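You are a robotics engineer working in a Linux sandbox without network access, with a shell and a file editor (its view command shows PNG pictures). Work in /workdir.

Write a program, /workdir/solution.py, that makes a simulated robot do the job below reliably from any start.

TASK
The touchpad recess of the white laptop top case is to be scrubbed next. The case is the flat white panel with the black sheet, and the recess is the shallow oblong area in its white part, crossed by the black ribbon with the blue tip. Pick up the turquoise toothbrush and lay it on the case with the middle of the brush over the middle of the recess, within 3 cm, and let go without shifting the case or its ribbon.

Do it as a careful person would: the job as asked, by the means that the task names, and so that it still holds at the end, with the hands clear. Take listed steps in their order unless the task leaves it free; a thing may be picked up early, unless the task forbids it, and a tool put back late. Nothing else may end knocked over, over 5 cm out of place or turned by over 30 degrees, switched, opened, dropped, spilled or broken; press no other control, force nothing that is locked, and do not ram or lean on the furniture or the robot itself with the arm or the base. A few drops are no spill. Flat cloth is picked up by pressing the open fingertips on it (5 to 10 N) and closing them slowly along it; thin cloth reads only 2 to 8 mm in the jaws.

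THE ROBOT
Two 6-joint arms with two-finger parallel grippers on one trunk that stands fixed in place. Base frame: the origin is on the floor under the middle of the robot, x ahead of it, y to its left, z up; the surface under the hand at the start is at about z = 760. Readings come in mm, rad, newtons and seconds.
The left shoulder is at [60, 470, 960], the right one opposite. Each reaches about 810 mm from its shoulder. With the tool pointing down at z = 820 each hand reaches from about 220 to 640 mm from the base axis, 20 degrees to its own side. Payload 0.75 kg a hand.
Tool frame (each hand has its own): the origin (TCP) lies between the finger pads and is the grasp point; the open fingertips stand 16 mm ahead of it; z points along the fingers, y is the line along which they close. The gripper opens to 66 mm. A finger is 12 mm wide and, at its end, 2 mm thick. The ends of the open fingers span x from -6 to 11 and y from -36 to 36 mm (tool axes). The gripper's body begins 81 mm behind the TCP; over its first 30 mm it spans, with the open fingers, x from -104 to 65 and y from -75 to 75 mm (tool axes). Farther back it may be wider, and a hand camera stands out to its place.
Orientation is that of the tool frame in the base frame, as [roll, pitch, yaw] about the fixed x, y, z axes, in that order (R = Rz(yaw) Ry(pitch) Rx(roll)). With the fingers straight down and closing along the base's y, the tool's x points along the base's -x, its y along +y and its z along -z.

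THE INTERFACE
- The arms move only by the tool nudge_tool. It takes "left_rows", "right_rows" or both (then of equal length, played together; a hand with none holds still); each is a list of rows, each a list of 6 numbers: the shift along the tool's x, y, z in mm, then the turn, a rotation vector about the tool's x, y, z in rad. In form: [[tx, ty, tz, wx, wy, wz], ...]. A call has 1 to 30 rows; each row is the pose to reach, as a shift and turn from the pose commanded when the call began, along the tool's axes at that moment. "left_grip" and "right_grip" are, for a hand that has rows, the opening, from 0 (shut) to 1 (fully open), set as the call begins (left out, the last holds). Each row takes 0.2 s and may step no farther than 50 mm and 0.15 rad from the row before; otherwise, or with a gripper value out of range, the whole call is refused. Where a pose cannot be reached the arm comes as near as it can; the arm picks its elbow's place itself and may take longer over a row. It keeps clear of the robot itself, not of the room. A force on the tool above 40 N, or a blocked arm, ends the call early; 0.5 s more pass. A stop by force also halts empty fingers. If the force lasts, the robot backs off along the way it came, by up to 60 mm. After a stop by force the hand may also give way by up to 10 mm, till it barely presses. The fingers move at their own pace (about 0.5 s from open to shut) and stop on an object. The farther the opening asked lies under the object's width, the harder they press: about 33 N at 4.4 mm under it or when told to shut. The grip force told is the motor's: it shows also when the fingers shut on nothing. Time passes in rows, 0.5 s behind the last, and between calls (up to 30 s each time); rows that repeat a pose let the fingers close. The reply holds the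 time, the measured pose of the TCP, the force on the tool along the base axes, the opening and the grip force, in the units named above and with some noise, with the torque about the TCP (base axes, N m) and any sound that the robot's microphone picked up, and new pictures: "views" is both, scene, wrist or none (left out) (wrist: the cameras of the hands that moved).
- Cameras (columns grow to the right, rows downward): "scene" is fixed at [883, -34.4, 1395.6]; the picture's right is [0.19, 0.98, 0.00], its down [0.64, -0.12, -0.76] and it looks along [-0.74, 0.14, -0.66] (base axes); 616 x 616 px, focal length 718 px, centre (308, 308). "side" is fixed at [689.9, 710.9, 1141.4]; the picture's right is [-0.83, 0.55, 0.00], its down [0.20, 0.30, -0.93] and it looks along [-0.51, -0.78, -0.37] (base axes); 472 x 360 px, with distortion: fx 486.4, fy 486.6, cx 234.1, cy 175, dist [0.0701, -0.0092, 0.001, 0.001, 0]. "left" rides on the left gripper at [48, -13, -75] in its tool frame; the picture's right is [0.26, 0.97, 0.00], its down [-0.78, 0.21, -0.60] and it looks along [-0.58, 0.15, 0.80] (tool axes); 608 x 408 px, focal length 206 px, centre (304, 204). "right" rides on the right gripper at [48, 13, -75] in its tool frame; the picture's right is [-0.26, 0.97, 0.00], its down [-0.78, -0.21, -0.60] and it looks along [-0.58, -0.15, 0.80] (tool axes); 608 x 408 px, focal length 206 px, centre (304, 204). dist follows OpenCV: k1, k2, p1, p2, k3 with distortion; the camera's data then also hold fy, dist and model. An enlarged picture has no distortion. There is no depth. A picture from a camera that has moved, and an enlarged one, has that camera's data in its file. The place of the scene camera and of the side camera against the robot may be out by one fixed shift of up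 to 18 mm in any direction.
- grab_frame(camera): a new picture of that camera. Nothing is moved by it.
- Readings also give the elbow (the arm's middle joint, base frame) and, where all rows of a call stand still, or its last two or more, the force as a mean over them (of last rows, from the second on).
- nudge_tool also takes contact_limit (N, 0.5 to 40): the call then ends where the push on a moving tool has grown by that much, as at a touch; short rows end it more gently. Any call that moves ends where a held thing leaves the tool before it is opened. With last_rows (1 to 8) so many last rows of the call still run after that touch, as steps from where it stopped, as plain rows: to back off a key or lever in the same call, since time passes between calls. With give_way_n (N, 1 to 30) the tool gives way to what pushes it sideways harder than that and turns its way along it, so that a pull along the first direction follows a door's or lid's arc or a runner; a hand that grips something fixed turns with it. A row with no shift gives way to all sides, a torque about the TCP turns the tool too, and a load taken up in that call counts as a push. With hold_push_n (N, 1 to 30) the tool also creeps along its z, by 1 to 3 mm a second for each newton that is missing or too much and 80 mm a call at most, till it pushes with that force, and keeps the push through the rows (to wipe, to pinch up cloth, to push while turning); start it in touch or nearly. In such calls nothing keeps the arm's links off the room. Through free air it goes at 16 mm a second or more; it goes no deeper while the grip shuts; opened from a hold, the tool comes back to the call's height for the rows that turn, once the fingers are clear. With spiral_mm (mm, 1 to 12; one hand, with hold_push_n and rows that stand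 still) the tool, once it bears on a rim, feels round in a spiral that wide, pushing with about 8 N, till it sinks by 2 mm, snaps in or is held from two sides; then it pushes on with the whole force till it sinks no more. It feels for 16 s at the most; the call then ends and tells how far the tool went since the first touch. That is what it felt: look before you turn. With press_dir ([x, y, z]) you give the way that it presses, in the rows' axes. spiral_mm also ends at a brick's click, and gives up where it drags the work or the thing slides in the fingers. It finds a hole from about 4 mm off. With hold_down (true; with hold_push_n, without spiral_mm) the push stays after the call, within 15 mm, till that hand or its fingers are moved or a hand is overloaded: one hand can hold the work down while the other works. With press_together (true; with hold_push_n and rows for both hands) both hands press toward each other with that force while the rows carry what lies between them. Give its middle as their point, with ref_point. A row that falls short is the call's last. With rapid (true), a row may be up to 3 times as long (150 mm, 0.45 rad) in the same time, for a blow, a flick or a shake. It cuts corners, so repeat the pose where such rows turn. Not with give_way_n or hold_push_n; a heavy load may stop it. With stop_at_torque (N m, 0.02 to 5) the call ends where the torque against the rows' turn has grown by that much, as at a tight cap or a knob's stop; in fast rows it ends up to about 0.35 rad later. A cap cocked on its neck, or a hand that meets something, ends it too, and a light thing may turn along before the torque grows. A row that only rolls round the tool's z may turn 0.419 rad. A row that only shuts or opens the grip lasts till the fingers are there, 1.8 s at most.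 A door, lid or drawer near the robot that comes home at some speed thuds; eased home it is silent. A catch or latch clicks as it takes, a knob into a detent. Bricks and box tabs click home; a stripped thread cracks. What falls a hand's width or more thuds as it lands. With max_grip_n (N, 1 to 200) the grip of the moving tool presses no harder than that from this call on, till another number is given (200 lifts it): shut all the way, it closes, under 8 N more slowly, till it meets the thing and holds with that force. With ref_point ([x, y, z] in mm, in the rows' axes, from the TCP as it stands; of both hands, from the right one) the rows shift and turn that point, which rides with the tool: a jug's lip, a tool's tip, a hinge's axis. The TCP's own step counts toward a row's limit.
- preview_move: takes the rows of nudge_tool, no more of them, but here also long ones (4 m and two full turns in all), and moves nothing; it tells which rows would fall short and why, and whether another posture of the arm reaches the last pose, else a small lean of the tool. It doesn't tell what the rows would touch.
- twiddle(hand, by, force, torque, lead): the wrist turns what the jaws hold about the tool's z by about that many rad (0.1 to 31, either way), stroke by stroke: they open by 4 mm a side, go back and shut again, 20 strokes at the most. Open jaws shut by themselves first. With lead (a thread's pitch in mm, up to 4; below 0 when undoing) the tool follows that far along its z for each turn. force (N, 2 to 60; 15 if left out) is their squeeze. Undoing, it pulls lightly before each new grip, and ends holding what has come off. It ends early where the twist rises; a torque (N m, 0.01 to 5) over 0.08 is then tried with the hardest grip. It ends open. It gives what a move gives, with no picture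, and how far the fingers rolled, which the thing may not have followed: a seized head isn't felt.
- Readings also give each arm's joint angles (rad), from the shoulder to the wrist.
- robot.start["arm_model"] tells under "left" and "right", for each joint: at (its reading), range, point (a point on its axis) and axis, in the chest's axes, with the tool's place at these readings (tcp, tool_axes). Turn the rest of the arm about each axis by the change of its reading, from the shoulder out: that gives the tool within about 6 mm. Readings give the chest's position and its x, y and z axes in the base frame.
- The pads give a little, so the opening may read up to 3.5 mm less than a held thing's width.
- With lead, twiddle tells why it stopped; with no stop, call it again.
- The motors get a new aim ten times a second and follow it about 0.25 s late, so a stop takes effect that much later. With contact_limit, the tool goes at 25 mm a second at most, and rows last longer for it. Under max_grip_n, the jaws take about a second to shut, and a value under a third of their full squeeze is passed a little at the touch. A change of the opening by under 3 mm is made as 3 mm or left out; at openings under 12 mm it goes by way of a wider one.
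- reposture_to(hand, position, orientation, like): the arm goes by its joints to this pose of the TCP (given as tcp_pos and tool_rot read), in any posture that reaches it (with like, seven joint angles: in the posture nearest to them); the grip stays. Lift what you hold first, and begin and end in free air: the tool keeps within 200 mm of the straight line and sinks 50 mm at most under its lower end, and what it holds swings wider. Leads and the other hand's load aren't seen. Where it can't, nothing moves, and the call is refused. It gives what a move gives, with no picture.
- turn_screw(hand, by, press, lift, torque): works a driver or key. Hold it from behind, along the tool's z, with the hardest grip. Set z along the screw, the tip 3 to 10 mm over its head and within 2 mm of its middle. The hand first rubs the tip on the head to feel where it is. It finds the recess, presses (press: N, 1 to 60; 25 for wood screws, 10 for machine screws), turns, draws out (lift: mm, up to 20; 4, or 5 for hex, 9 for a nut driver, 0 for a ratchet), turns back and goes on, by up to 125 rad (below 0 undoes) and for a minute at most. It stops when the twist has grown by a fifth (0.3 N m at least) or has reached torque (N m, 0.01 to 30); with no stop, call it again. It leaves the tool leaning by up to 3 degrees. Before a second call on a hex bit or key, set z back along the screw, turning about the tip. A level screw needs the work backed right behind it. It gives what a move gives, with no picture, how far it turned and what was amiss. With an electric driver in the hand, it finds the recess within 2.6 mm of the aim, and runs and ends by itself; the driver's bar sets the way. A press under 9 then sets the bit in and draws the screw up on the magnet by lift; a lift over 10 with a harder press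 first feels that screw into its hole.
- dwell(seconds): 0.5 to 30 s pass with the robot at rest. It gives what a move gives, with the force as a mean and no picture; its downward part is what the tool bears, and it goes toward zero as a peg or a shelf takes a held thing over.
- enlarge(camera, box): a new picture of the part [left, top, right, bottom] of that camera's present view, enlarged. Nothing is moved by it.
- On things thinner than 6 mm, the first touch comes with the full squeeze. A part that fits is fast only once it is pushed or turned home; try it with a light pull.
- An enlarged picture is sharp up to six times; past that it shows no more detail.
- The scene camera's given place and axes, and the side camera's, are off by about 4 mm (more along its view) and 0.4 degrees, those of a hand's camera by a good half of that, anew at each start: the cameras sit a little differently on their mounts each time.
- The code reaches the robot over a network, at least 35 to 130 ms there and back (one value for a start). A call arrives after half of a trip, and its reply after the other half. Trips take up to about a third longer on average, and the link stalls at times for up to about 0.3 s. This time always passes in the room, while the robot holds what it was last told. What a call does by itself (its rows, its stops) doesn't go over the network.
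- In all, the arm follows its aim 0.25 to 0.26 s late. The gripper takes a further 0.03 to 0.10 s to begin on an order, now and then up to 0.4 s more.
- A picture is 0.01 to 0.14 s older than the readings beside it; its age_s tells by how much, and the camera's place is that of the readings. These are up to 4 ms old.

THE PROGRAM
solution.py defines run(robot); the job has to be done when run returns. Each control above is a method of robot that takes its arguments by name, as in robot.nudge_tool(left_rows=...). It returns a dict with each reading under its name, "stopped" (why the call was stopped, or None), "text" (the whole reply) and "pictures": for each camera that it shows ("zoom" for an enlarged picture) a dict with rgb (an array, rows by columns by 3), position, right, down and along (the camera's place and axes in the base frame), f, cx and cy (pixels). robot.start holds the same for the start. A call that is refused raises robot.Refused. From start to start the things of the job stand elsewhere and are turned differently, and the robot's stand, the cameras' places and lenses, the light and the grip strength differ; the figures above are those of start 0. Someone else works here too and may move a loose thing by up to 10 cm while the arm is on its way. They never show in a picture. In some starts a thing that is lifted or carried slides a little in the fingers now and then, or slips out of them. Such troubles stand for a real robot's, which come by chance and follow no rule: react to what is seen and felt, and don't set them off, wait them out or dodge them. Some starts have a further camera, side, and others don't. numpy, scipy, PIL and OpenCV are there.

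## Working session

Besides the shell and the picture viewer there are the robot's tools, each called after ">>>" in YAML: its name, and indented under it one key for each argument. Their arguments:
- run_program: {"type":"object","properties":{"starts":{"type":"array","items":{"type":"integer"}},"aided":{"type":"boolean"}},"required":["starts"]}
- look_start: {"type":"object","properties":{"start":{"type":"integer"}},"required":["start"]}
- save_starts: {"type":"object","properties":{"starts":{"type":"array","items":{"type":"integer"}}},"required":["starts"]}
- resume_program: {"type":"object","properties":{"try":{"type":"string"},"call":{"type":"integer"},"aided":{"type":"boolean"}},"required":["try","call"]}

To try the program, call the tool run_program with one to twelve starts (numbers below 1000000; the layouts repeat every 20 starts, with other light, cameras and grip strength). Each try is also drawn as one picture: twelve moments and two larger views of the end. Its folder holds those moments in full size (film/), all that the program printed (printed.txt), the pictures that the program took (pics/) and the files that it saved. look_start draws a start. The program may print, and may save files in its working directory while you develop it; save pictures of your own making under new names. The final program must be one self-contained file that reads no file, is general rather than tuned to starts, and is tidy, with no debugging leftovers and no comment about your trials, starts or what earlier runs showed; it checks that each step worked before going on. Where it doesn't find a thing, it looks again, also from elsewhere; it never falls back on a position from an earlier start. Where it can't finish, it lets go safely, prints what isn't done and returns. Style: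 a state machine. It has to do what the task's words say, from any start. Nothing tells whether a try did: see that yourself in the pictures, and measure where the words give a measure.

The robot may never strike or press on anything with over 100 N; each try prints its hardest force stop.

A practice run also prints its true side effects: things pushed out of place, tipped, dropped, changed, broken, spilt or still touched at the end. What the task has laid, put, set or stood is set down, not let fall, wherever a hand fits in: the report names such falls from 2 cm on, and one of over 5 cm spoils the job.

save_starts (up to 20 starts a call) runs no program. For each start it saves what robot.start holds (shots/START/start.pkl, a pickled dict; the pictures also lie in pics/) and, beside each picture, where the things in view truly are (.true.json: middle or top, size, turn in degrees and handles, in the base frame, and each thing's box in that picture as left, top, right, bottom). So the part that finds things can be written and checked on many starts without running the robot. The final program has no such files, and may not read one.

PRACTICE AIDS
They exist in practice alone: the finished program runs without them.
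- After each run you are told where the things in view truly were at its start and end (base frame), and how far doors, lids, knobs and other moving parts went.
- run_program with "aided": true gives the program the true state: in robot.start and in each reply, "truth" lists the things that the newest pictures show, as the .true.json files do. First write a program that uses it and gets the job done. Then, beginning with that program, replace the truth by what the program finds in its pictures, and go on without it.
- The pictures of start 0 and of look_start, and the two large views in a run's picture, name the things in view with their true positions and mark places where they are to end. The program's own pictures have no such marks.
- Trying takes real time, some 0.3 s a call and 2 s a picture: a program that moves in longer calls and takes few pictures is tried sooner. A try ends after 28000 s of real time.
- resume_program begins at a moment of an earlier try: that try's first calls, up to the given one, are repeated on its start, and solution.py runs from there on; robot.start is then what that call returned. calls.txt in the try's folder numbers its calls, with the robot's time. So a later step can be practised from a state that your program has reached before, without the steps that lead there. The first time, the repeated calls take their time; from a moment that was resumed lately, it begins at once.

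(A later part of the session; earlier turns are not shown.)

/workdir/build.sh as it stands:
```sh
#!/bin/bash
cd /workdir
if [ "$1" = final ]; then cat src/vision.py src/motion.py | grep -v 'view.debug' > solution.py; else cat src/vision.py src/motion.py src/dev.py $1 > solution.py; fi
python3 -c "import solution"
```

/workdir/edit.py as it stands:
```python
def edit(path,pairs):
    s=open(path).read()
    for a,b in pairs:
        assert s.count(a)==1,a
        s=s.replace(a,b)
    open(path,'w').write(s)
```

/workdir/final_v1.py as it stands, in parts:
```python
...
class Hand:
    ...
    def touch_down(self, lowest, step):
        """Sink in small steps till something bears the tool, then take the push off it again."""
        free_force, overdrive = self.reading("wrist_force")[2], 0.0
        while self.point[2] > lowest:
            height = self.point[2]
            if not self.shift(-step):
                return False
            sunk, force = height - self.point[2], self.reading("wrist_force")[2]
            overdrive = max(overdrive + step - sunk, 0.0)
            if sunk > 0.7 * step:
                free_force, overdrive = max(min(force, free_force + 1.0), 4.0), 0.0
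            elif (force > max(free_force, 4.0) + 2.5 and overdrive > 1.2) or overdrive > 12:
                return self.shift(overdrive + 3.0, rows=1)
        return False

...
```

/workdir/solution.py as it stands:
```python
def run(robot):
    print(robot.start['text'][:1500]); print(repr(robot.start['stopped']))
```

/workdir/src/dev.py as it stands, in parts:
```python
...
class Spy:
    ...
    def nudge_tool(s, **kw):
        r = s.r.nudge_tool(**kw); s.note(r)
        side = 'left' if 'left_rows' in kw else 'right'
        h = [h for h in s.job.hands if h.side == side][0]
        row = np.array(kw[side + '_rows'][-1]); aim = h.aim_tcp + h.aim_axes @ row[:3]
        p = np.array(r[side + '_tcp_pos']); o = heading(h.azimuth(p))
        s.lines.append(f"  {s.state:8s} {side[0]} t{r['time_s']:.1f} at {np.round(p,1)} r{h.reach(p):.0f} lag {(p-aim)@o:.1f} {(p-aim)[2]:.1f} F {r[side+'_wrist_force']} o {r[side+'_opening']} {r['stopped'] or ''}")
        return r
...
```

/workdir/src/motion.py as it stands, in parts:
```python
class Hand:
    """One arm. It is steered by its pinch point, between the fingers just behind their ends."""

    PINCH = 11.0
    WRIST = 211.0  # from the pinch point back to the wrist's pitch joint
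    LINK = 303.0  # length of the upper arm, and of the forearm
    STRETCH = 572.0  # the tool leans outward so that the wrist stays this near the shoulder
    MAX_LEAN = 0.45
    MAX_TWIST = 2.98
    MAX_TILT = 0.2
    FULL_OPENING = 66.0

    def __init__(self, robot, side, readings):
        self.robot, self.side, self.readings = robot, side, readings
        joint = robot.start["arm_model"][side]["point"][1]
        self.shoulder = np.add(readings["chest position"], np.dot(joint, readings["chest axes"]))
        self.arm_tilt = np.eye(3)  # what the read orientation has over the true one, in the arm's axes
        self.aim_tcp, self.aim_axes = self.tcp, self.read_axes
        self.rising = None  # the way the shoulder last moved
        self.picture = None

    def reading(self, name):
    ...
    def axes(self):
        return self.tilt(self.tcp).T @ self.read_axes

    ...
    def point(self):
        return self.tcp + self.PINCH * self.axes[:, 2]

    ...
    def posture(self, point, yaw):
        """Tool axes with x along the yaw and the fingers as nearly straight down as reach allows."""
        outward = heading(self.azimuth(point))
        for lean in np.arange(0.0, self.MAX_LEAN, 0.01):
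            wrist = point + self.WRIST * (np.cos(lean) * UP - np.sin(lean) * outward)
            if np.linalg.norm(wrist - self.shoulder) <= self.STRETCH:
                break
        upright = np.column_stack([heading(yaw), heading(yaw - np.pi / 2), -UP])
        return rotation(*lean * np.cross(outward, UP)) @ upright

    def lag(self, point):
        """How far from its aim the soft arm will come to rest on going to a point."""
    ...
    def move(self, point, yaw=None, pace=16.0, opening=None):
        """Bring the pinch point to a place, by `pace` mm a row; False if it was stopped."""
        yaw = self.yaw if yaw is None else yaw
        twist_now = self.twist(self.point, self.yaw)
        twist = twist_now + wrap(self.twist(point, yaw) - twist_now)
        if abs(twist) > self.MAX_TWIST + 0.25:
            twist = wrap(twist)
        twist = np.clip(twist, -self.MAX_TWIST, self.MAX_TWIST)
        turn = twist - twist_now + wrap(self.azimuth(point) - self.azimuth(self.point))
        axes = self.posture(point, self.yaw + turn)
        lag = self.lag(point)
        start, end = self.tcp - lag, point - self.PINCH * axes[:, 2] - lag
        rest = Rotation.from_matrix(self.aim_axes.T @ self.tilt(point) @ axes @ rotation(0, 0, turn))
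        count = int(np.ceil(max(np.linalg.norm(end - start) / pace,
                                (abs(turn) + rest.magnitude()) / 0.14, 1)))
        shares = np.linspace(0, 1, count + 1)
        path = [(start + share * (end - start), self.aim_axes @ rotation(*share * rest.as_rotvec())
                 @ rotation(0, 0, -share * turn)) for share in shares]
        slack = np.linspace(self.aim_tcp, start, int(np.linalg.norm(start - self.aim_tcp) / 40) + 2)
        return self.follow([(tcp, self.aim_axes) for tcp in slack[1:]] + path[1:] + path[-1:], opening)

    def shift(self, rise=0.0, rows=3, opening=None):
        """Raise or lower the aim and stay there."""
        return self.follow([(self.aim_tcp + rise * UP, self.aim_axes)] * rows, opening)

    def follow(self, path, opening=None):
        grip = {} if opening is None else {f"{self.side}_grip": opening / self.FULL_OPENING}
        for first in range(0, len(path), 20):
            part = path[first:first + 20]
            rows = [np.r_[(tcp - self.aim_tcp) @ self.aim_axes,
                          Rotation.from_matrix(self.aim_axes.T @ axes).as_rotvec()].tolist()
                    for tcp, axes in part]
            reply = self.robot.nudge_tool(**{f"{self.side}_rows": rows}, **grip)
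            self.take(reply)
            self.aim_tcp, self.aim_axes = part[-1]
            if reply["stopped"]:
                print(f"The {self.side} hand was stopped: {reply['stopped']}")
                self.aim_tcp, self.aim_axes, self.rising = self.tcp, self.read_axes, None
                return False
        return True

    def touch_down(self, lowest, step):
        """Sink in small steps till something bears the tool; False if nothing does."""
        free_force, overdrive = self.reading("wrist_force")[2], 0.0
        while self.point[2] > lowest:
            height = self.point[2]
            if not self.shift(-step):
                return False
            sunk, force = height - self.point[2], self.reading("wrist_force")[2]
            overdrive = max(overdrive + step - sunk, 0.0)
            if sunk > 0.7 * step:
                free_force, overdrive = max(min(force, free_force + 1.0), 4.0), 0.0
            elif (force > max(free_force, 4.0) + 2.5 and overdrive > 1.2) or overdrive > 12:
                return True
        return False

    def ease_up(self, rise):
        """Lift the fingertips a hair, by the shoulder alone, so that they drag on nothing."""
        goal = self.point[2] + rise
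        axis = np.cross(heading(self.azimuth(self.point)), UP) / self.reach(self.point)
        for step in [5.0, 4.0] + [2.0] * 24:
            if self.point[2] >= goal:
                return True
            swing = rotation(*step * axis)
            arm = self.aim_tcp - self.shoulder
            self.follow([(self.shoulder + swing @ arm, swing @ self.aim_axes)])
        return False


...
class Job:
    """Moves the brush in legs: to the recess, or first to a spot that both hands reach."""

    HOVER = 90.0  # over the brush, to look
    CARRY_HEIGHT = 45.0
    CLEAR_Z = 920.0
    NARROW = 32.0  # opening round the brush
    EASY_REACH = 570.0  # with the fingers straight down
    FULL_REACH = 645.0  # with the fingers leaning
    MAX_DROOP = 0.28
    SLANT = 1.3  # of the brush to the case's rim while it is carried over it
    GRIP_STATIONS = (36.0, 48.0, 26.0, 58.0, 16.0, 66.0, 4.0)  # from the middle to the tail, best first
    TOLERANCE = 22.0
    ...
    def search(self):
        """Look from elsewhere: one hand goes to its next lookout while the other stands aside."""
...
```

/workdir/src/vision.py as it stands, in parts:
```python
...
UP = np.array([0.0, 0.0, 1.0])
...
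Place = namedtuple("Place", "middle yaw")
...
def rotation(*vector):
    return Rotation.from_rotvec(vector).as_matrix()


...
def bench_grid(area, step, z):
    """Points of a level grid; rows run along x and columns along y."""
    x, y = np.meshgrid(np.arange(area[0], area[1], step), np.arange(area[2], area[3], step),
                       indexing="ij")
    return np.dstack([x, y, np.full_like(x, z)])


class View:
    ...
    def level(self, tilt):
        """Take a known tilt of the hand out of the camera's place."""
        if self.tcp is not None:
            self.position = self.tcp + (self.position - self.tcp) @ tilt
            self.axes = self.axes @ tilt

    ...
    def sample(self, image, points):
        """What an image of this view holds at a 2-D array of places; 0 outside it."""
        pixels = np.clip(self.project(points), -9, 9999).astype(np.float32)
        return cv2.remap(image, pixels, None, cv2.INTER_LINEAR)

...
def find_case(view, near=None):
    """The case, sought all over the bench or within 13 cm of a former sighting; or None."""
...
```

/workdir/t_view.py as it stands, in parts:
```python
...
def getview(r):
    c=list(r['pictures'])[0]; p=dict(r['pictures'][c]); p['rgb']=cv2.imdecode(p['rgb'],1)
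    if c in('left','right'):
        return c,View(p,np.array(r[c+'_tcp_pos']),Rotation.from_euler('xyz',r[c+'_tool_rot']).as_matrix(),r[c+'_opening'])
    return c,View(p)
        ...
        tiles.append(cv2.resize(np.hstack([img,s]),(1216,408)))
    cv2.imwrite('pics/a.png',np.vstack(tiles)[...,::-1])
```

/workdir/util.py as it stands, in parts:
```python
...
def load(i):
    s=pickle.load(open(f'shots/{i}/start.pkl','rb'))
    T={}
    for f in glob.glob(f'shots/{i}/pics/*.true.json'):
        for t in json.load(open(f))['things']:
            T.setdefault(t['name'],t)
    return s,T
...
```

```bash
cd /workdir && python3 - <<'E'
from edit import edit
edit('src/motion.py',[
('''        """Sink in small steps till something bears the tool; False if nothing does."""
''','''        """Sink in small steps till something bears the tool, then take the push off it again."""
'''),
('''overdrive > 12:
                return True
''','''overdrive > 12:
                return self.shift(5.0, rows=1)
'''),
('''[5.0, 4.0] + [2.0] * 24''','''[5.0] + [2.0] * 24'''),
('''        self.rising = None  # the way the shoulder last moved
''','''        self.rising = None  # the way the shoulder last moved
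        self.trail = np.zeros(3)  # the lag foreseen for the last move
'''),
('''        lag = self.lag(point)
        start, end = self.tcp - lag, point - self.PINCH * axes[:, 2] - lag
''','''        self.trail = self.lag(point)
        start, end = self.tcp - self.trail, point - self.PINCH * axes[:, 2] - self.trail
'''),
('''    def follow(self, path, opening=None):
''','''    def follow(self, path, opening=None):
        """Play poses of the TCP as rows, keeping track of the robot's aim; False if it was stopped."""
'''),
('''                return False
        return True

    def touch_down''','''                return False
            if "out of reach" in reply["text"]:
                self.aim_tcp, self.aim_axes = self.tcp - self.trail, self.read_axes
                break
        return True

    def touch_down'''),
('CARRY_HEIGHT = 45.0','CARRY_HEIGHT = 42.0'),
])
edit('src/dev.py',[('''{r['stopped'] or ''}")''','''{r['stopped'] or ''}{''.join(' SHORT ' + l[-70:] for l in r['text'].splitlines() if 'reach' in l or 'short' in l)}")''')])
E
./build.sh; cat runs/0[01]*/trace.txt runs/021*/trace.txt | grep '^SURVEY>APPROACH' | python3 -c "
import sys,re,numpy as np
a=np.array([[float(v) for v in re.search(r'true \[(-?\d+), (-?\d+), (\d+)\] (-?\d+)',l).groups()] for l in sys.stdin if 'true' in l])
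a=np.unique(a,axis=0); print(len(a)); print(a[np.argsort(a[:,0])[:14]].astype(int).tolist())"
```

```text
269
[[226, -119, 768, -88], [236, 9, 768, -92], [255, 25, 768, -86], [255, 65, 768, -90], [256, 65, 768, -90], [259, -26, 767, -86], [266, -40, 768, -93], [266, -37, 767, -88], [268, -48, 768, -92], [268, -39, 768, -87], [268, -21, 767, -84], [269, -48, 768, -95], [269, -45, 768, -91], [269, -43, 768, -91]]
```

```bash
cd /workdir && cat > solution.py <<'E'
import numpy as np
from scipy.spatial.transform import Rotation
def run(robot):
    R = Rotation.from_euler('xyz', robot.start['right_tool_rot']).as_matrix()
    print(robot.start['right_tcp_pos'])
    for dx in (-5, -10, -20, -30, -45):
        for dz in (0, 30):
            r = robot.preview_move(right_rows=[list(np.array([dx, 0, dz]) @ R) + [0, 0, 0]])
            print(dx, dz, r['text'][:170].replace('\n', ' | '))
E
```

```text
(no output)
```

>>> resume_program:
  try: "021_start222"
  call: 76
  aided: true

```text
start 222: the program ran to its end; ended at 88 s after 10 calls; force stops 0; side effects: none; picture: runs/023_start222/film.png
truly, at the start (base frame, mm): old toothbrush middle [393.0, 289.0, 768.0], turned -90.0 degrees; touchpad recess top [398.0, -121.0, 767.0], turned -90.0 degrees; keyboard ribbon middle [381.0, -116.0, 769.0], its own corners [[330.0, -104.0, 766.0], [330.0, -128.0, 766.0], [433.0, -128.0, 768.0], [433.0, -104.0, 768.0]], 100% lying open; laptop top case middle [446.0, -99.0, 767.0], turned -90.0 degrees; screw tray middle [663.0, 310.0, 776.0], turned -109.0 degrees; touchpad bracket middle [598.0, 102.0, 762.0], turned -94.0 degrees; yellow warning plate middle [700.0, 292.0, 765.0], turned -132.0 degrees; coin cell middle [691.0, 373.0, 766.0],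 turned -90.0 degrees; memory module middle [790.0, 270.0, 868.0], turned -93.0 degrees; top tower drawer middle [815.0, 265.0, 967.0], slid to 0.0 (shut 0.0, open 95.0); microfibre cloth middle [568.0, 618.0, 763.0], its own corners [[479.0, 700.0, 763.0], [486.0, 534.0, 763.0], [652.0, 538.0, 763.0], [646.0, 704.0, 763.0]], 100% lying open; fourth tower drawer middle [815.0, 263.0, 920.0], slid to 0.0 (shut 0.0, open 95.0); memory module middle [815.0, 270.0, 915.0], turned -85.0 degrees; pink pry tool middle [769.0, 245.0, 774.0], turned -90.0 degrees; drawer tower middle [815.0, 262.0, 881.0], turned -90.0 degrees; antistatic wrap middle [822.0, 231.0, 993.0], its own corners [[770.0, 320.0, 1005.0], [733.0, 187.0, 961.0], [872.0, 169.0, 933.0], [908.0, 293.0, 995.0]], 70% lying open
truly, at the end (base frame, mm): old toothbrush middle [226.0, -119.0, 768.0], turned -88.0 degrees; touchpad recess top [398.0, -121.0, 767.0], turned -90.0 degrees; keyboard ribbon middle [381.0, -116.0, 769.0], its own corners [[330.0, -104.0, 766.0], [330.0, -128.0, 766.0], [433.0, -128.0, 768.0], [433.0, -104.0, 768.0]], 100% lying open; laptop top case middle [446.0, -99.0, 767.0], turned -90.0 degrees; touchpad bracket middle [598.0, 102.0, 762.0], turned -94.0 degrees; screw tray middle [663.0, 310.0, 776.0], turned -109.0 degrees
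truly, parts that move: top tower drawer slides from 0 (shut) to 95 (open) mm: 0 at the start, 0 to 0 on the way, 0 at the end; fourth tower drawer slides from 0 (shut) to 95 (open) mm: 0 at the start, 0 to 0 on the way, 0 at the end
[226.2, -86.4, 784.3]
-5 0 every row is in reach
-5 30 every row is in reach
-10 0 right hand would fall short: row 1 (row 1: the arm would meet the robot's body; short by 6.0 mm and 0.0 rad; no clear posture reaches the last pose from here; it does wit
-10 30 every row is in reach
-20 0 right hand would fall short: row 1 (row 1: the arm would meet the robot's body; short by 16.0 mm and 0.0 rad; no clear posture reaches the last pose from here; it does wi
-20 30 right hand would fall short: row 1 (row 1: the arm would meet the robot's body; short by 26.0 mm and 0.0 rad; no clear posture reaches the last pose from here; it does wi
-30 0 right hand would fall short: row 1 (row 1: the arm would meet the robot's body; short by 26.0 mm and 0.0 rad; no clear posture reaches the last pose from here)
-30 30 right hand would fall short: row 1 (row 1: the arm would meet the robot's body; short by 35.0 mm and 0.0 rad; no clear posture reaches the last pose from here)
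-45 0 right hand would fall short: row 1 (row 1: the arm would meet the robot's body; short by 41.0 mm and 0.0 rad; no clear posture reaches the last pose from here)
-45 30 right hand would fall short: row 1 (row 1: the arm would meet the robot's body; short by 49.0 mm and 0.0 rad; no clear posture reaches the last pose from here)
```

```bash
cd /workdir && ./build.sh && python3 - <<'E'
import pickle,cv2,numpy as np
from solution import *
from t_view import getview
log=pickle.load(open('runs/021_start222/log.pkl','rb'))
i=[i for i,(st,r) in enumerate(log) if st=='APPROACH' and 80<r['time_s']<82][0]
c,v=getview(log[i][1]); case=find_case(v); v.level(case.tilt)
g=bench_grid((100,420,-330,130),1.0,760.0)
img=v.sample(v.rgb,g).astype(np.uint8)
for x in range(100,420,20):
    cv2.line(img,(0,x-100),(12,x-100),(255,255,0)); cv2.putText(img,str(x),(14,x-96),0,0.35,(255,255,0))
cv2.imwrite('pics/a.png',cv2.resize(img,None,fx=1.5,fy=1.5)[...,::-1])
E
```

```text
Traceback (most recent call last):
  File "<stdin>", line 6, in <module>
AttributeError: 'NoneType' object has no attribute 'tilt'
```

View /workdir/pics/a.png

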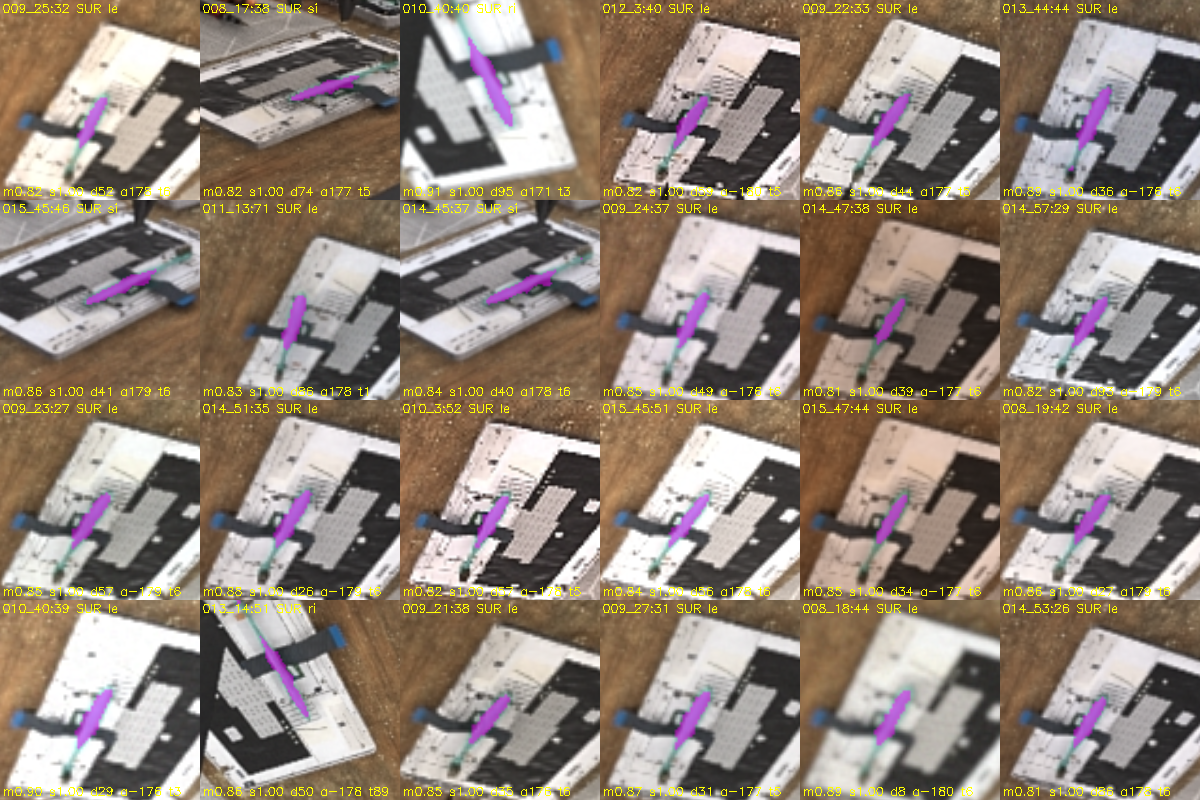

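```bash
cd /workdir && python3 - <<'E'
import pickle,cv2,numpy as np
from solution import *
from t_view import getview
log=pickle.load(open('runs/021_start222/log.pkl','rb'))
i=[i for i,(st,r) in enumerate(log) if st=='APPROACH' and 80<r['time_s']<82][0]
c,v=getview(log[i][1])
g=bench_grid((100,420,-330,130),1.0,760.0)
img=v.sample(v.rgb,g).astype(np.uint8)
for x in range(100,420,20):
    cv2.line(img,(0,x-100),(12,x-100),(255,255,0)); cv2.putText(img,str(x),(14,x-96),0,0.35,(255,255,0))
cv2.imwrite('pics/a.png',cv2.resize(img,None,fx=1.3,fy=1.3)[...,::-1])
E
```

```text
(no output)
```

View /workdir/pics/a.png

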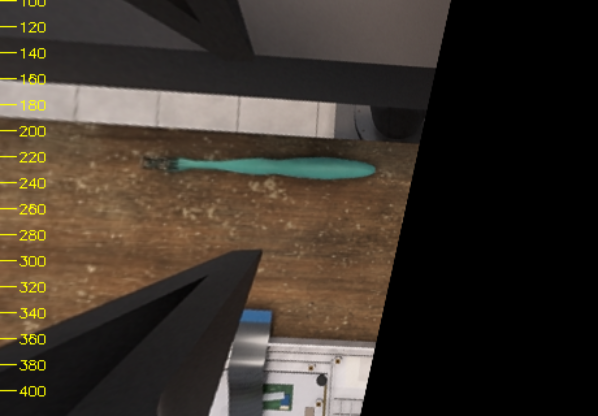

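```bash
cd /workdir && python3 - <<'E'
from edit import edit
edit('src/motion.py',[
('''    MAX_LEAN = 0.45
''','''    MAX_LEAN = 0.45
    BODY_X = 238.0  # nearer than this, the gripper has to lean away from the robot's own body
'''),
('''        return rotation(*lean * np.cross(outward, UP)) @ upright
''','''        inward = np.clip((self.BODY_X - point[0]) / 130, 0, 0.25)
        return rotation(0, inward, 0) @ rotation(*lean * np.cross(outward, UP)) @ upright
'''),
])
E
cat > src/inject3.py <<'E'

class _Job(Job):
    """lays the brush at the bench's near edge on the first leg"""
    def relay_spot(self, sightings, yaw):
        if self.legs < 3 and self.brush.middle[1] > 60:
            return Place(np.array([213.0, -45.0, 767.0]), np.pi / 2)
        return super().relay_spot(sightings, yaw)
E
./build.sh src/inject3.py
```

```text
(no output)
```

>>> run_program:
  starts: [240,244,247]
  aided: true

```text
start 240: the program ran to its end; ended at 135 s after 130 calls; force stops 0; side effects: none; picture: runs/024_start240/film.png
truly, at the start (base frame, mm): old toothbrush middle [381.0, 280.0, 768.0], turned -90.0 degrees; touchpad recess top [398.0, -121.0, 767.0], turned -90.0 degrees; keyboard ribbon middle [381.0, -116.0, 769.0], its own corners [[330.0, -104.0, 766.0], [330.0, -128.0, 766.0], [433.0, -128.0, 768.0], [433.0, -104.0, 768.0]], 100% lying open; laptop top case middle [446.0, -99.0, 767.0], turned -90.0 degrees; screw tray middle [663.0, 310.0, 776.0], turned -109.0 degrees; touchpad bracket middle [598.0, 102.0, 762.0], turned -94.0 degrees; coin cell middle [691.0, 373.0, 766.0], turned -90.0 degrees; memory module middle [790.0, 270.0, 868.0], turned -93.0 degrees; top tower drawer middle [815.0, 265.0, 967.0], slid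 to 0.0 (shut 0.0, open 95.0); fourth tower drawer middle [815.0, 263.0, 920.0], slid to 0.0 (shut 0.0, open 95.0); antistatic wrap middle [822.0, 231.0, 993.0], its own corners [[770.0, 320.0, 1005.0], [733.0, 187.0, 961.0], [872.0, 169.0, 933.0], [908.0, 293.0, 995.0]], 70% lying open; memory module middle [815.0, 270.0, 915.0], turned -85.0 degrees; drawer tower middle [815.0, 262.0, 881.0], turned -90.0 degrees; microfibre cloth middle [568.0, 618.0, 763.0], its own corners [[479.0, 700.0, 763.0], [486.0, 534.0, 763.0], [652.0, 538.0, 763.0], [646.0, 704.0, 763.0]], 100% lying open; third tower drawer middle [815.0, 263.0, 873.0], slid to 0.0 (shut 0.0, open 95.0)
truly, at the end (base frame, mm): old toothbrush middle [404.0, -119.0, 774.0], turned -90.0 degrees; touchpad recess top [398.0, -121.0, 767.0], turned -90.0 degrees; keyboard ribbon middle [382.0, -116.0, 768.0], its own corners [[330.0, -104.0, 768.0], [330.0, -128.0, 768.0], [433.0, -128.0, 768.0], [433.0, -104.0, 768.0]], 100% lying open; laptop fan middle [549.0, -348.0, 772.0], turned to -0.0 degrees (shut 0.0, open 360.0); laptop top case middle [446.0, -98.0, 767.0], turned -90.0 degrees; opened laptop middle [567.0, -443.0, 769.0], turned -100.0 degrees; hard drive middle [604.0, -382.0, 778.0], turned -78.0 degrees
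truly, parts that move: top tower drawer slides from 0 (shut) to 95 (open) mm: 0 at the start, 0 to 0 on the way, 0 at the end; fourth tower drawer slides from 0 (shut) to 95 (open) mm: 0 at the start, 0 to 0 on the way, 0 at the end; third tower drawer slides from 0 (shut) to 95 (open) mm: 0 at the start, 0 to 0 on the way, 0 at the end; bottom tower drawer slides from 0 (shut) to 95 (open) mm: 0 at the start, 0 to 0 on the way, 0 at the end; second tower drawer slides from 0 (shut) to 95 (open) mm: 56 at the start, 56 to 56 on the way, 56 at the end; laptop lid turns from 0 (shut) to 130 (open) degrees: 108.5 at the start, 108.5 to 108.5 on the way, 108.5 at the end; laptop fan turns from 0 (shut) to 360 (open) degrees: -0 at the start, -0 to -0 on the way, -0 at the end
The brush's middle lies 6 mm from the middle of the recess.
The brush's middle lies 7 mm from the middle of the recess.
Done: the toothbrush lies over the touchpad recess, and the hands are clear.

start 244: the program ran to its end; ended at 144 s after 127 calls; force stops 0; side effects: none; picture: runs/024_start244/film.png
truly, at the start (base frame, mm): old toothbrush middle [387.0, 277.0, 768.0], turned -90.0 degrees; touchpad recess top [398.0, -121.0, 767.0], turned -90.0 degrees; keyboard ribbon middle [381.0, -116.0, 769.0], its own corners [[330.0, -104.0, 766.0], [330.0, -128.0, 766.0], [433.0, -128.0, 768.0], [433.0, -104.0, 768.0]], 100% lying open; laptop top case middle [446.0, -99.0, 767.0], turned -90.0 degrees; screw tray middle [663.0, 310.0, 776.0], turned -109.0 degrees; coin cell middle [691.0, 373.0, 766.0], turned -90.0 degrees; touchpad bracket middle [598.0, 102.0, 762.0], turned -94.0 degrees; yellow warning plate middle [700.0, 293.0, 765.0], turned -132.0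 degrees; microfibre cloth middle [568.0, 618.0, 763.0], its own corners [[479.0, 700.0, 763.0], [486.0, 534.0, 763.0], [652.0, 538.0, 763.0], [646.0, 704.0, 763.0]], 100% lying open; memory module middle [790.0, 270.0, 868.0], turned -93.0 degrees; top tower drawer middle [815.0, 265.0, 967.0], slid to 0.0 (shut 0.0, open 95.0); memory module middle [815.0, 270.0, 915.0], turned -85.0 degrees; fourth tower drawer middle [815.0, 263.0, 920.0], slid to 0.0 (shut 0.0, open 95.0); 9 V battery middle [730.0, 500.0, 784.0], turned -82.0 degrees; drawer tower middle [815.0, 262.0, 881.0], turned -90.0 degrees; antistatic wrap middle [822.0, 232.0, 993.0], its own corners [[770.0, 321.0, 1005.0], [733.0, 187.0, 961.0], [872.0, 169.0, 933.0], [908.0, 294.0, 995.0]], 70% lying open
truly, at the end (base frame, mm): old toothbrush middle [407.0, -119.0, 774.0], turned -89.0 degrees; touchpad recess top [398.0, -121.0, 767.0], turned -90.0 degrees; keyboard ribbon middle [382.0, -116.0, 768.0], its own corners [[330.0, -104.0, 768.0], [330.0, -128.0, 768.0], [433.0, -128.0, 768.0], [433.0, -104.0, 768.0]], 100% lying open; laptop top case middle [446.0, -98.0, 767.0], turned -90.0 degrees; laptop fan middle [549.0, -348.0, 772.0], turned to -0.0 degrees (shut 0.0, open 360.0); opened laptop middle [567.0, -443.0, 769.0], turned -100.0 degrees; hard drive middle [604.0, -382.0, 778.0], turned -78.0 degrees; touchpad bracket middle [598.0, 102.0, 762.0], turned -94.0 degrees; screw tray middle [663.0, 310.0, 776.0], turned -109.0 degrees
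truly, parts that move: top tower drawer slides from 0 (shut) to 95 (open) mm: 0 at the start, 0 to 0 on the way, 0 at the end; fourth tower drawer slides from 0 (shut) to 95 (open) mm: 0 at the start, 0 to 0 on the way, 0 at the end; third tower drawer slides from 0 (shut) to 95 (open) mm: 0 at the start, 0 to 0 on the way, 0 at the end; bottom tower drawer slides from 0 (shut) to 95 (open) mm: 0 at the start, 0 to 0 on the way, 0 at the end; second tower drawer slides from 0 (shut) to 95 (open) mm: 56 at the start, 56 to 56 on the way, 56 at the end; laptop fan turns from 0 (shut) to 360 (open) degrees: -0 at the start, -0 to -0 on the way, -0 at the end; laptop lid turns from 0 (shut) to 130 (open) degrees: 108.5 at the start, 108.5 to 108.5 on the way, 108.5 at the end
The brush's middle lies 8 mm from the middle of the recess.
The brush's middle lies 8 mm from the middle of the recess.
Done: the toothbrush lies over the touchpad recess, and the hands are clear.

start 247: the program ran to its end; ended at 275 s after 289 calls; force stops 0; side effects: none; picture: runs/024_start247/film.png
truly, at the start (base frame, mm): old toothbrush middle [356.0, 262.0, 768.0], turned -90.0 degrees; touchpad recess top [398.0, -121.0, 767.0], turned -90.0 degrees; keyboard ribbon middle [381.0, -116.0, 769.0], its own corners [[330.0, -104.0, 766.0], [330.0, -128.0, 766.0], [433.0, -128.0, 768.0], [433.0, -104.0, 768.0]], 100% lying open; laptop top case middle [446.0, -99.0, 767.0], turned -90.0 degrees; touchpad bracket middle [598.0, 102.0, 762.0], turned -94.0 degrees; screw tray middle [663.0, 310.0, 776.0], turned -109.0 degrees; coin cell middle [691.0, 373.0, 766.0], turned -90.0 degrees; memory module middle [790.0, 270.0, 868.0], turned -93.0 degrees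; top tower drawer middle [815.0, 265.0, 967.0], slid to 0.0 (shut 0.0, open 95.0); fourth tower drawer middle [815.0, 263.0, 920.0], slid to 0.0 (shut 0.0, open 95.0); memory module middle [815.0, 270.0, 915.0], turned -85.0 degrees; antistatic wrap middle [822.0, 231.0, 993.0], its own corners [[770.0, 320.0, 1005.0], [733.0, 187.0, 961.0], [872.0, 169.0, 933.0], [908.0, 293.0, 995.0]], 70% lying open; drawer tower middle [815.0, 262.0, 881.0], turned -90.0 degrees; third tower drawer middle [815.0, 263.0, 873.0], slid to 0.0 (shut 0.0, open 95.0); pink pry tool middle [769.0, 245.0, 774.0], turned -90.0 degrees; desoldering pump middle [814.0, 189.0, 840.0], turned -167.0 degrees
truly, at the end (base frame, mm): old toothbrush middle [402.0, -116.0, 774.0], turned -90.0 degrees; touchpad recess top [398.0, -121.0, 767.0], turned -90.0 degrees; keyboard ribbon middle [381.0, -116.0, 768.0], its own corners [[330.0, -104.0, 768.0], [330.0, -128.0, 768.0], [433.0, -128.0, 768.0], [433.0, -104.0, 768.0]], 100% lying open; laptop top case middle [445.0, -99.0, 767.0], turned -90.0 degrees; laptop fan middle [549.0, -348.0, 772.0], turned to -0.0 degrees (shut 0.0, open 360.0); opened laptop middle [567.0, -443.0, 769.0], turned -100.0 degrees; hard drive middle [604.0, -382.0, 778.0], turned -78.0 degrees; touchpad bracket middle [598.0, 102.0, 762.0], turned -94.0 degrees
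truly, parts that move: top tower drawer slides from 0 (shut) to 95 (open) mm: 0 at the start, 0 to 0 on the way, 0 at the end; fourth tower drawer slides from 0 (shut) to 95 (open) mm: 0 at the start, 0 to 0 on the way, 0 at the end; third tower drawer slides from 0 (shut) to 95 (open) mm: 0 at the start, 0 to 0 on the way, 0 at the end; laptop fan turns from 0 (shut) to 360 (open) degrees: -0 at the start, -0 to -0 on the way, -0 at the end
Trying again: the toothbrush is no longer under the hand.
Trying again: the toothbrush is no longer under the hand.
Trying again: the toothbrush is no longer under the hand.
Trying again: the toothbrush is no longer under the hand.
Trying again: the toothbrush is no longer under the hand.
Trying again: the toothbrush is no longer under the hand.
The right hand was stopped: stopped in row 7 (right hand): the held thing left the tool; the commanded pose is now the measured one
Trying again: the toothbrush slipped out of the fingers.
The right hand was stopped: stopped in row 7 (right hand): the held thing left the tool; the commanded pose is now the measured one
Trying again: the toothbrush slipped out of the fingers.
The right hand was stopped: stopped in row 8 (right hand): the held thing left the tool; the commanded pose is now the measured one
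Trying again: the toothbrush slipped out of the fingers.
The brush's middle lies 7 mm from the middle of the recess.
The brush's middle lies 7 mm from the middle of the recess.
Done: the toothbrush lies over the touchpad recess, and the hands are clear.
```

```bash
cd /workdir && grep -h -E 'SHORT|GRIP>|LOWER>' runs/024_*/trace.txt | cut -c1-200
```

```text
GRIP>CARRY l t28 pt[383 315 810] tilt[-3 -1] s36 dr0/-0 sk-2 gh4.0 o14.7 |true [383, 280, 808] -91 2 K[446, -99] R[330, -104, 766]
LOWER>RELEASE l t47 pt[214  -9 772] tilt[-3 -1] s37 dr3/-0 sk-1 gh4.0 o14.7 |true [213, -41, 768] -94 11 K[446, -99] R[330, -104, 766]
  ALIGN    r t72.0 at [216.3  -3.1 823.3] r492 lag -1.9 9.6 F [-7.9, -17.5, 3.4] o 66.0  SHORT w 5: the arm would meet the robot's body; short by 3.0 mm and 0.0 rad)
  ALIGN    r t73.2 at [215.7  -2.2 822.9] r493 lag 0.8 29.3 F [-6.3, -13.0, 3.1] o 32.1  SHORT : the arm would meet the robot's body; short by 11.0 mm and 0.017 rad)
GRIP>CARRY r t89 pt[212   2 824] tilt[ 8 -2] s36 dr0/3 sk-2 gh17.4 o15.0 |true [212, -39, 811] -92 3 K[446, -99] R[330, -104, 766]
LOWER>RELEASE r t116 pt[401 -84 784] tilt[ 8 -3] s36 dr0/3 sk-0 gh17.4 o14.7 |true [401, -120, 775] -90 11 K[446, -98] R[330, -104, 766]
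GRIP>CARRY l t32 pt[389 311 809] tilt[-2  1] s34 dr0/3 sk-1 gh3.3 o14.3 |true [390, 277, 808] -90 2 K[446, -99] R[330, -104, 766]
LOWER>RELEASE l t54 pt[212 -10 769] tilt[-2  1] s35 dr3/3 sk-1 gh3.3 o14.3 |true [210, -45, 768] -94 10 K[446, -99] R[330, -104, 766]
  ALIGN    r t80.3 at [211.9   7.  844.6] r501 lag 4.9 29.4 F [2.0, 2.4, 5.8] o 66.0  SHORT w 3: the arm would meet the robot's body; short by 4.0 mm and 0.0 rad)
  ALIGN    r t81.7 at [210.8   7.6 843.7] r501 lag 4.8 48.5 F [1.6, 3.2, 5.4] o 32.0  SHORT  2: the arm would meet the robot's body; short by 15.0 mm and 0.0 rad)
GRIP>CARRY r t98 pt[206   1 814] tilt[ 1 -3] s33 dr0/3 sk-2 gh7.4 o14.6 |true [207, -46, 812] -95 15 K[446, -99] R[330, -104, 766]
LOWER>RELEASE r t124 pt[402 -76 777] tilt[ 1 -2] s34 dr3/3 sk-1 gh7.4 o14.6 |true [404, -121, 774] -89 2 K[446, -98] R[330, -104, 768]
GRIP>CARRY l t29 pt[354 298 812] tilt[-3 -1] s37 dr0/3 sk2 gh3.9 o14.4 |true [356, 263, 810] -89 2 K[446, -99] R[330, -104, 766]
LOWER>RELEASE l t48 pt[213  -8 769] tilt[-3 -1] s37 dr0/3 sk1 gh3.9 o14.3 |true [209, -45, 768] -94 10 K[446, -99] R[330, -104, 766]
  ALIGN    r t68.3 at [210.9 -16.5 847. ] r478 lag -1.1 30.2 F [2.3, 3.0, 5.7] o 66.0  SHORT 3: the arm would meet the robot's body; short by 8.0 mm and 0.017 rad)
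  ALIGN    r t69.6 at [210.1 -16.7 845.8] r477 lag -1.2 49.0 F [2.1, 1.2, 4.4] o 32.0  SHORT : the arm would meet the robot's body; short by 16.0 mm and 0.017 rad)
  ALIGN    r t76.1 at [207.  -17.6 847. ] r476 lag 2.3 33.1 F [1.6, 4.8, 6.4] o 66.0  SHORT : the arm would meet the robot's body; short by 15.0 mm and 0.035 rad)
  ALIGN    r t77.4 at [208.  -18.1 846.1] r475 lag 2.4 52.2 F [1.3, 4.2, 5.4] o 32.0  SHORT : the arm would meet the robot's body; short by 16.0 mm and 0.017 rad)
  ALIGN    r t83.9 at [208.7 -14.2 847.1] r479 lag 5.6 33.2 F [0.8, 5.3, 5.9] o 66.0  SHORT : the arm would meet the robot's body; short by 16.0 mm and 0.035 rad)
  ALIGN    r t85.2 at [209.  -14.6 846.3] r479 lag 5.7 52.4 F [1.8, 4.4, 5.6] o 32.0  SHORT : the arm would meet the robot's body; short by 16.0 mm and 0.017 rad)
  ALIGN    r t91.6 at [207.5 -16.4 843.5] r477 lag 3.1 29.6 F [1.7, 1.9, 4.3] o 66.0  SHORT : the arm would meet the robot's body; short by 12.0 mm and 0.035 rad)
  ALIGN    r t92.9 at [207.7 -15.9 842.9] r477 lag 3.8 49.0 F [3.5, 8.2, 3.6] o 32.0  SHORT : the arm would meet the robot's body; short by 15.0 mm and 0.017 rad)
  ALIGN    r t99.4 at [210.6 -15.2 844.7] r479 lag 5.6 30.8 F [3.1, 6.2, 4.5] o 66.0  SHORT : the arm would meet the robot's body; short by 11.0 mm and 0.017 rad)
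  ALIGN    r t100.7 at [210.7 -15.3 843.1] r479 lag 4.9 49.2 F [0.5, 2.9, 3.7] o 32.0  SHORT : the arm would meet the robot's body; short by 15.0 mm and 0.017 rad)
  ALIGN    r t107.8 at [211.  -19.4 840. ] r475 lag 2.2 26.1 F [5.0, 10.7, 2.8] o 66.0  SHORT : the arm would meet the robot's body; short by 10.0 mm and 0.017 rad)
  ALIGN    r t109.1 at [208.8 -19.3 841.2] r475 lag 0.6 47.3 F [1.6, 8.4, 2.8] o 32.0  SHORT : the arm would meet the robot's body; short by 15.0 mm and 0.017 rad)
  ALIGN    r t116.2 at [212.4 -13.9 845.5] r481 lag 7.5 31.6 F [2.0, 6.3, 4.6] o 66.0  SHORT 4: the arm would meet the robot's body; short by 7.0 mm and 0.017 rad)
  ALIGN    r t117.5 at [211.7 -14.9 843.7] r480 lag 6.5 49.8 F [0.2, 1.6, 3.0] o 32.0  SHORT : the arm would meet the robot's body; short by 16.0 mm and 0.017 rad)
GRIP>CARRY r t137 pt[219 -20 809] tilt[-3  3] s35 dr0/3 sk-1 gh1.8 o14.2 |true [207, -43, 811] -93 9 K[446, -99] R[330, -104, 766]
GRIP>CARRY r t171 pt[262 -23 808] tilt[-4  4] s35 dr0/3 sk-1 gh0.9 o0.0 |true [263, -40, 768] -66 0 K[446, -99] R[330, -104, 766]
GRIP>CARRY r t199 pt[261 -13 807] tilt[-3  6] s39 dr0/3 sk-2 gh0.8 o14.7 |true [265, -39, 810] -68 2 K[446, -99] R[330, -104, 766]
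GRIP>CARRY r t232 pt[316 -52 807] tilt[-3  4] s32 dr0/-3 sk2 gh-0.1 o13.9 |true [331, -62, 814] -38 3 K[446, -99] R[330, -104, 766]
LOWER>RELEASE r t253 pt[406 -95 770] tilt[-3  3] s30 dr3/-3 sk0 gh-0.1 o13.6 |true [400, -114, 776] -90 1 K[446, -99] R[330, -104, 766]
```

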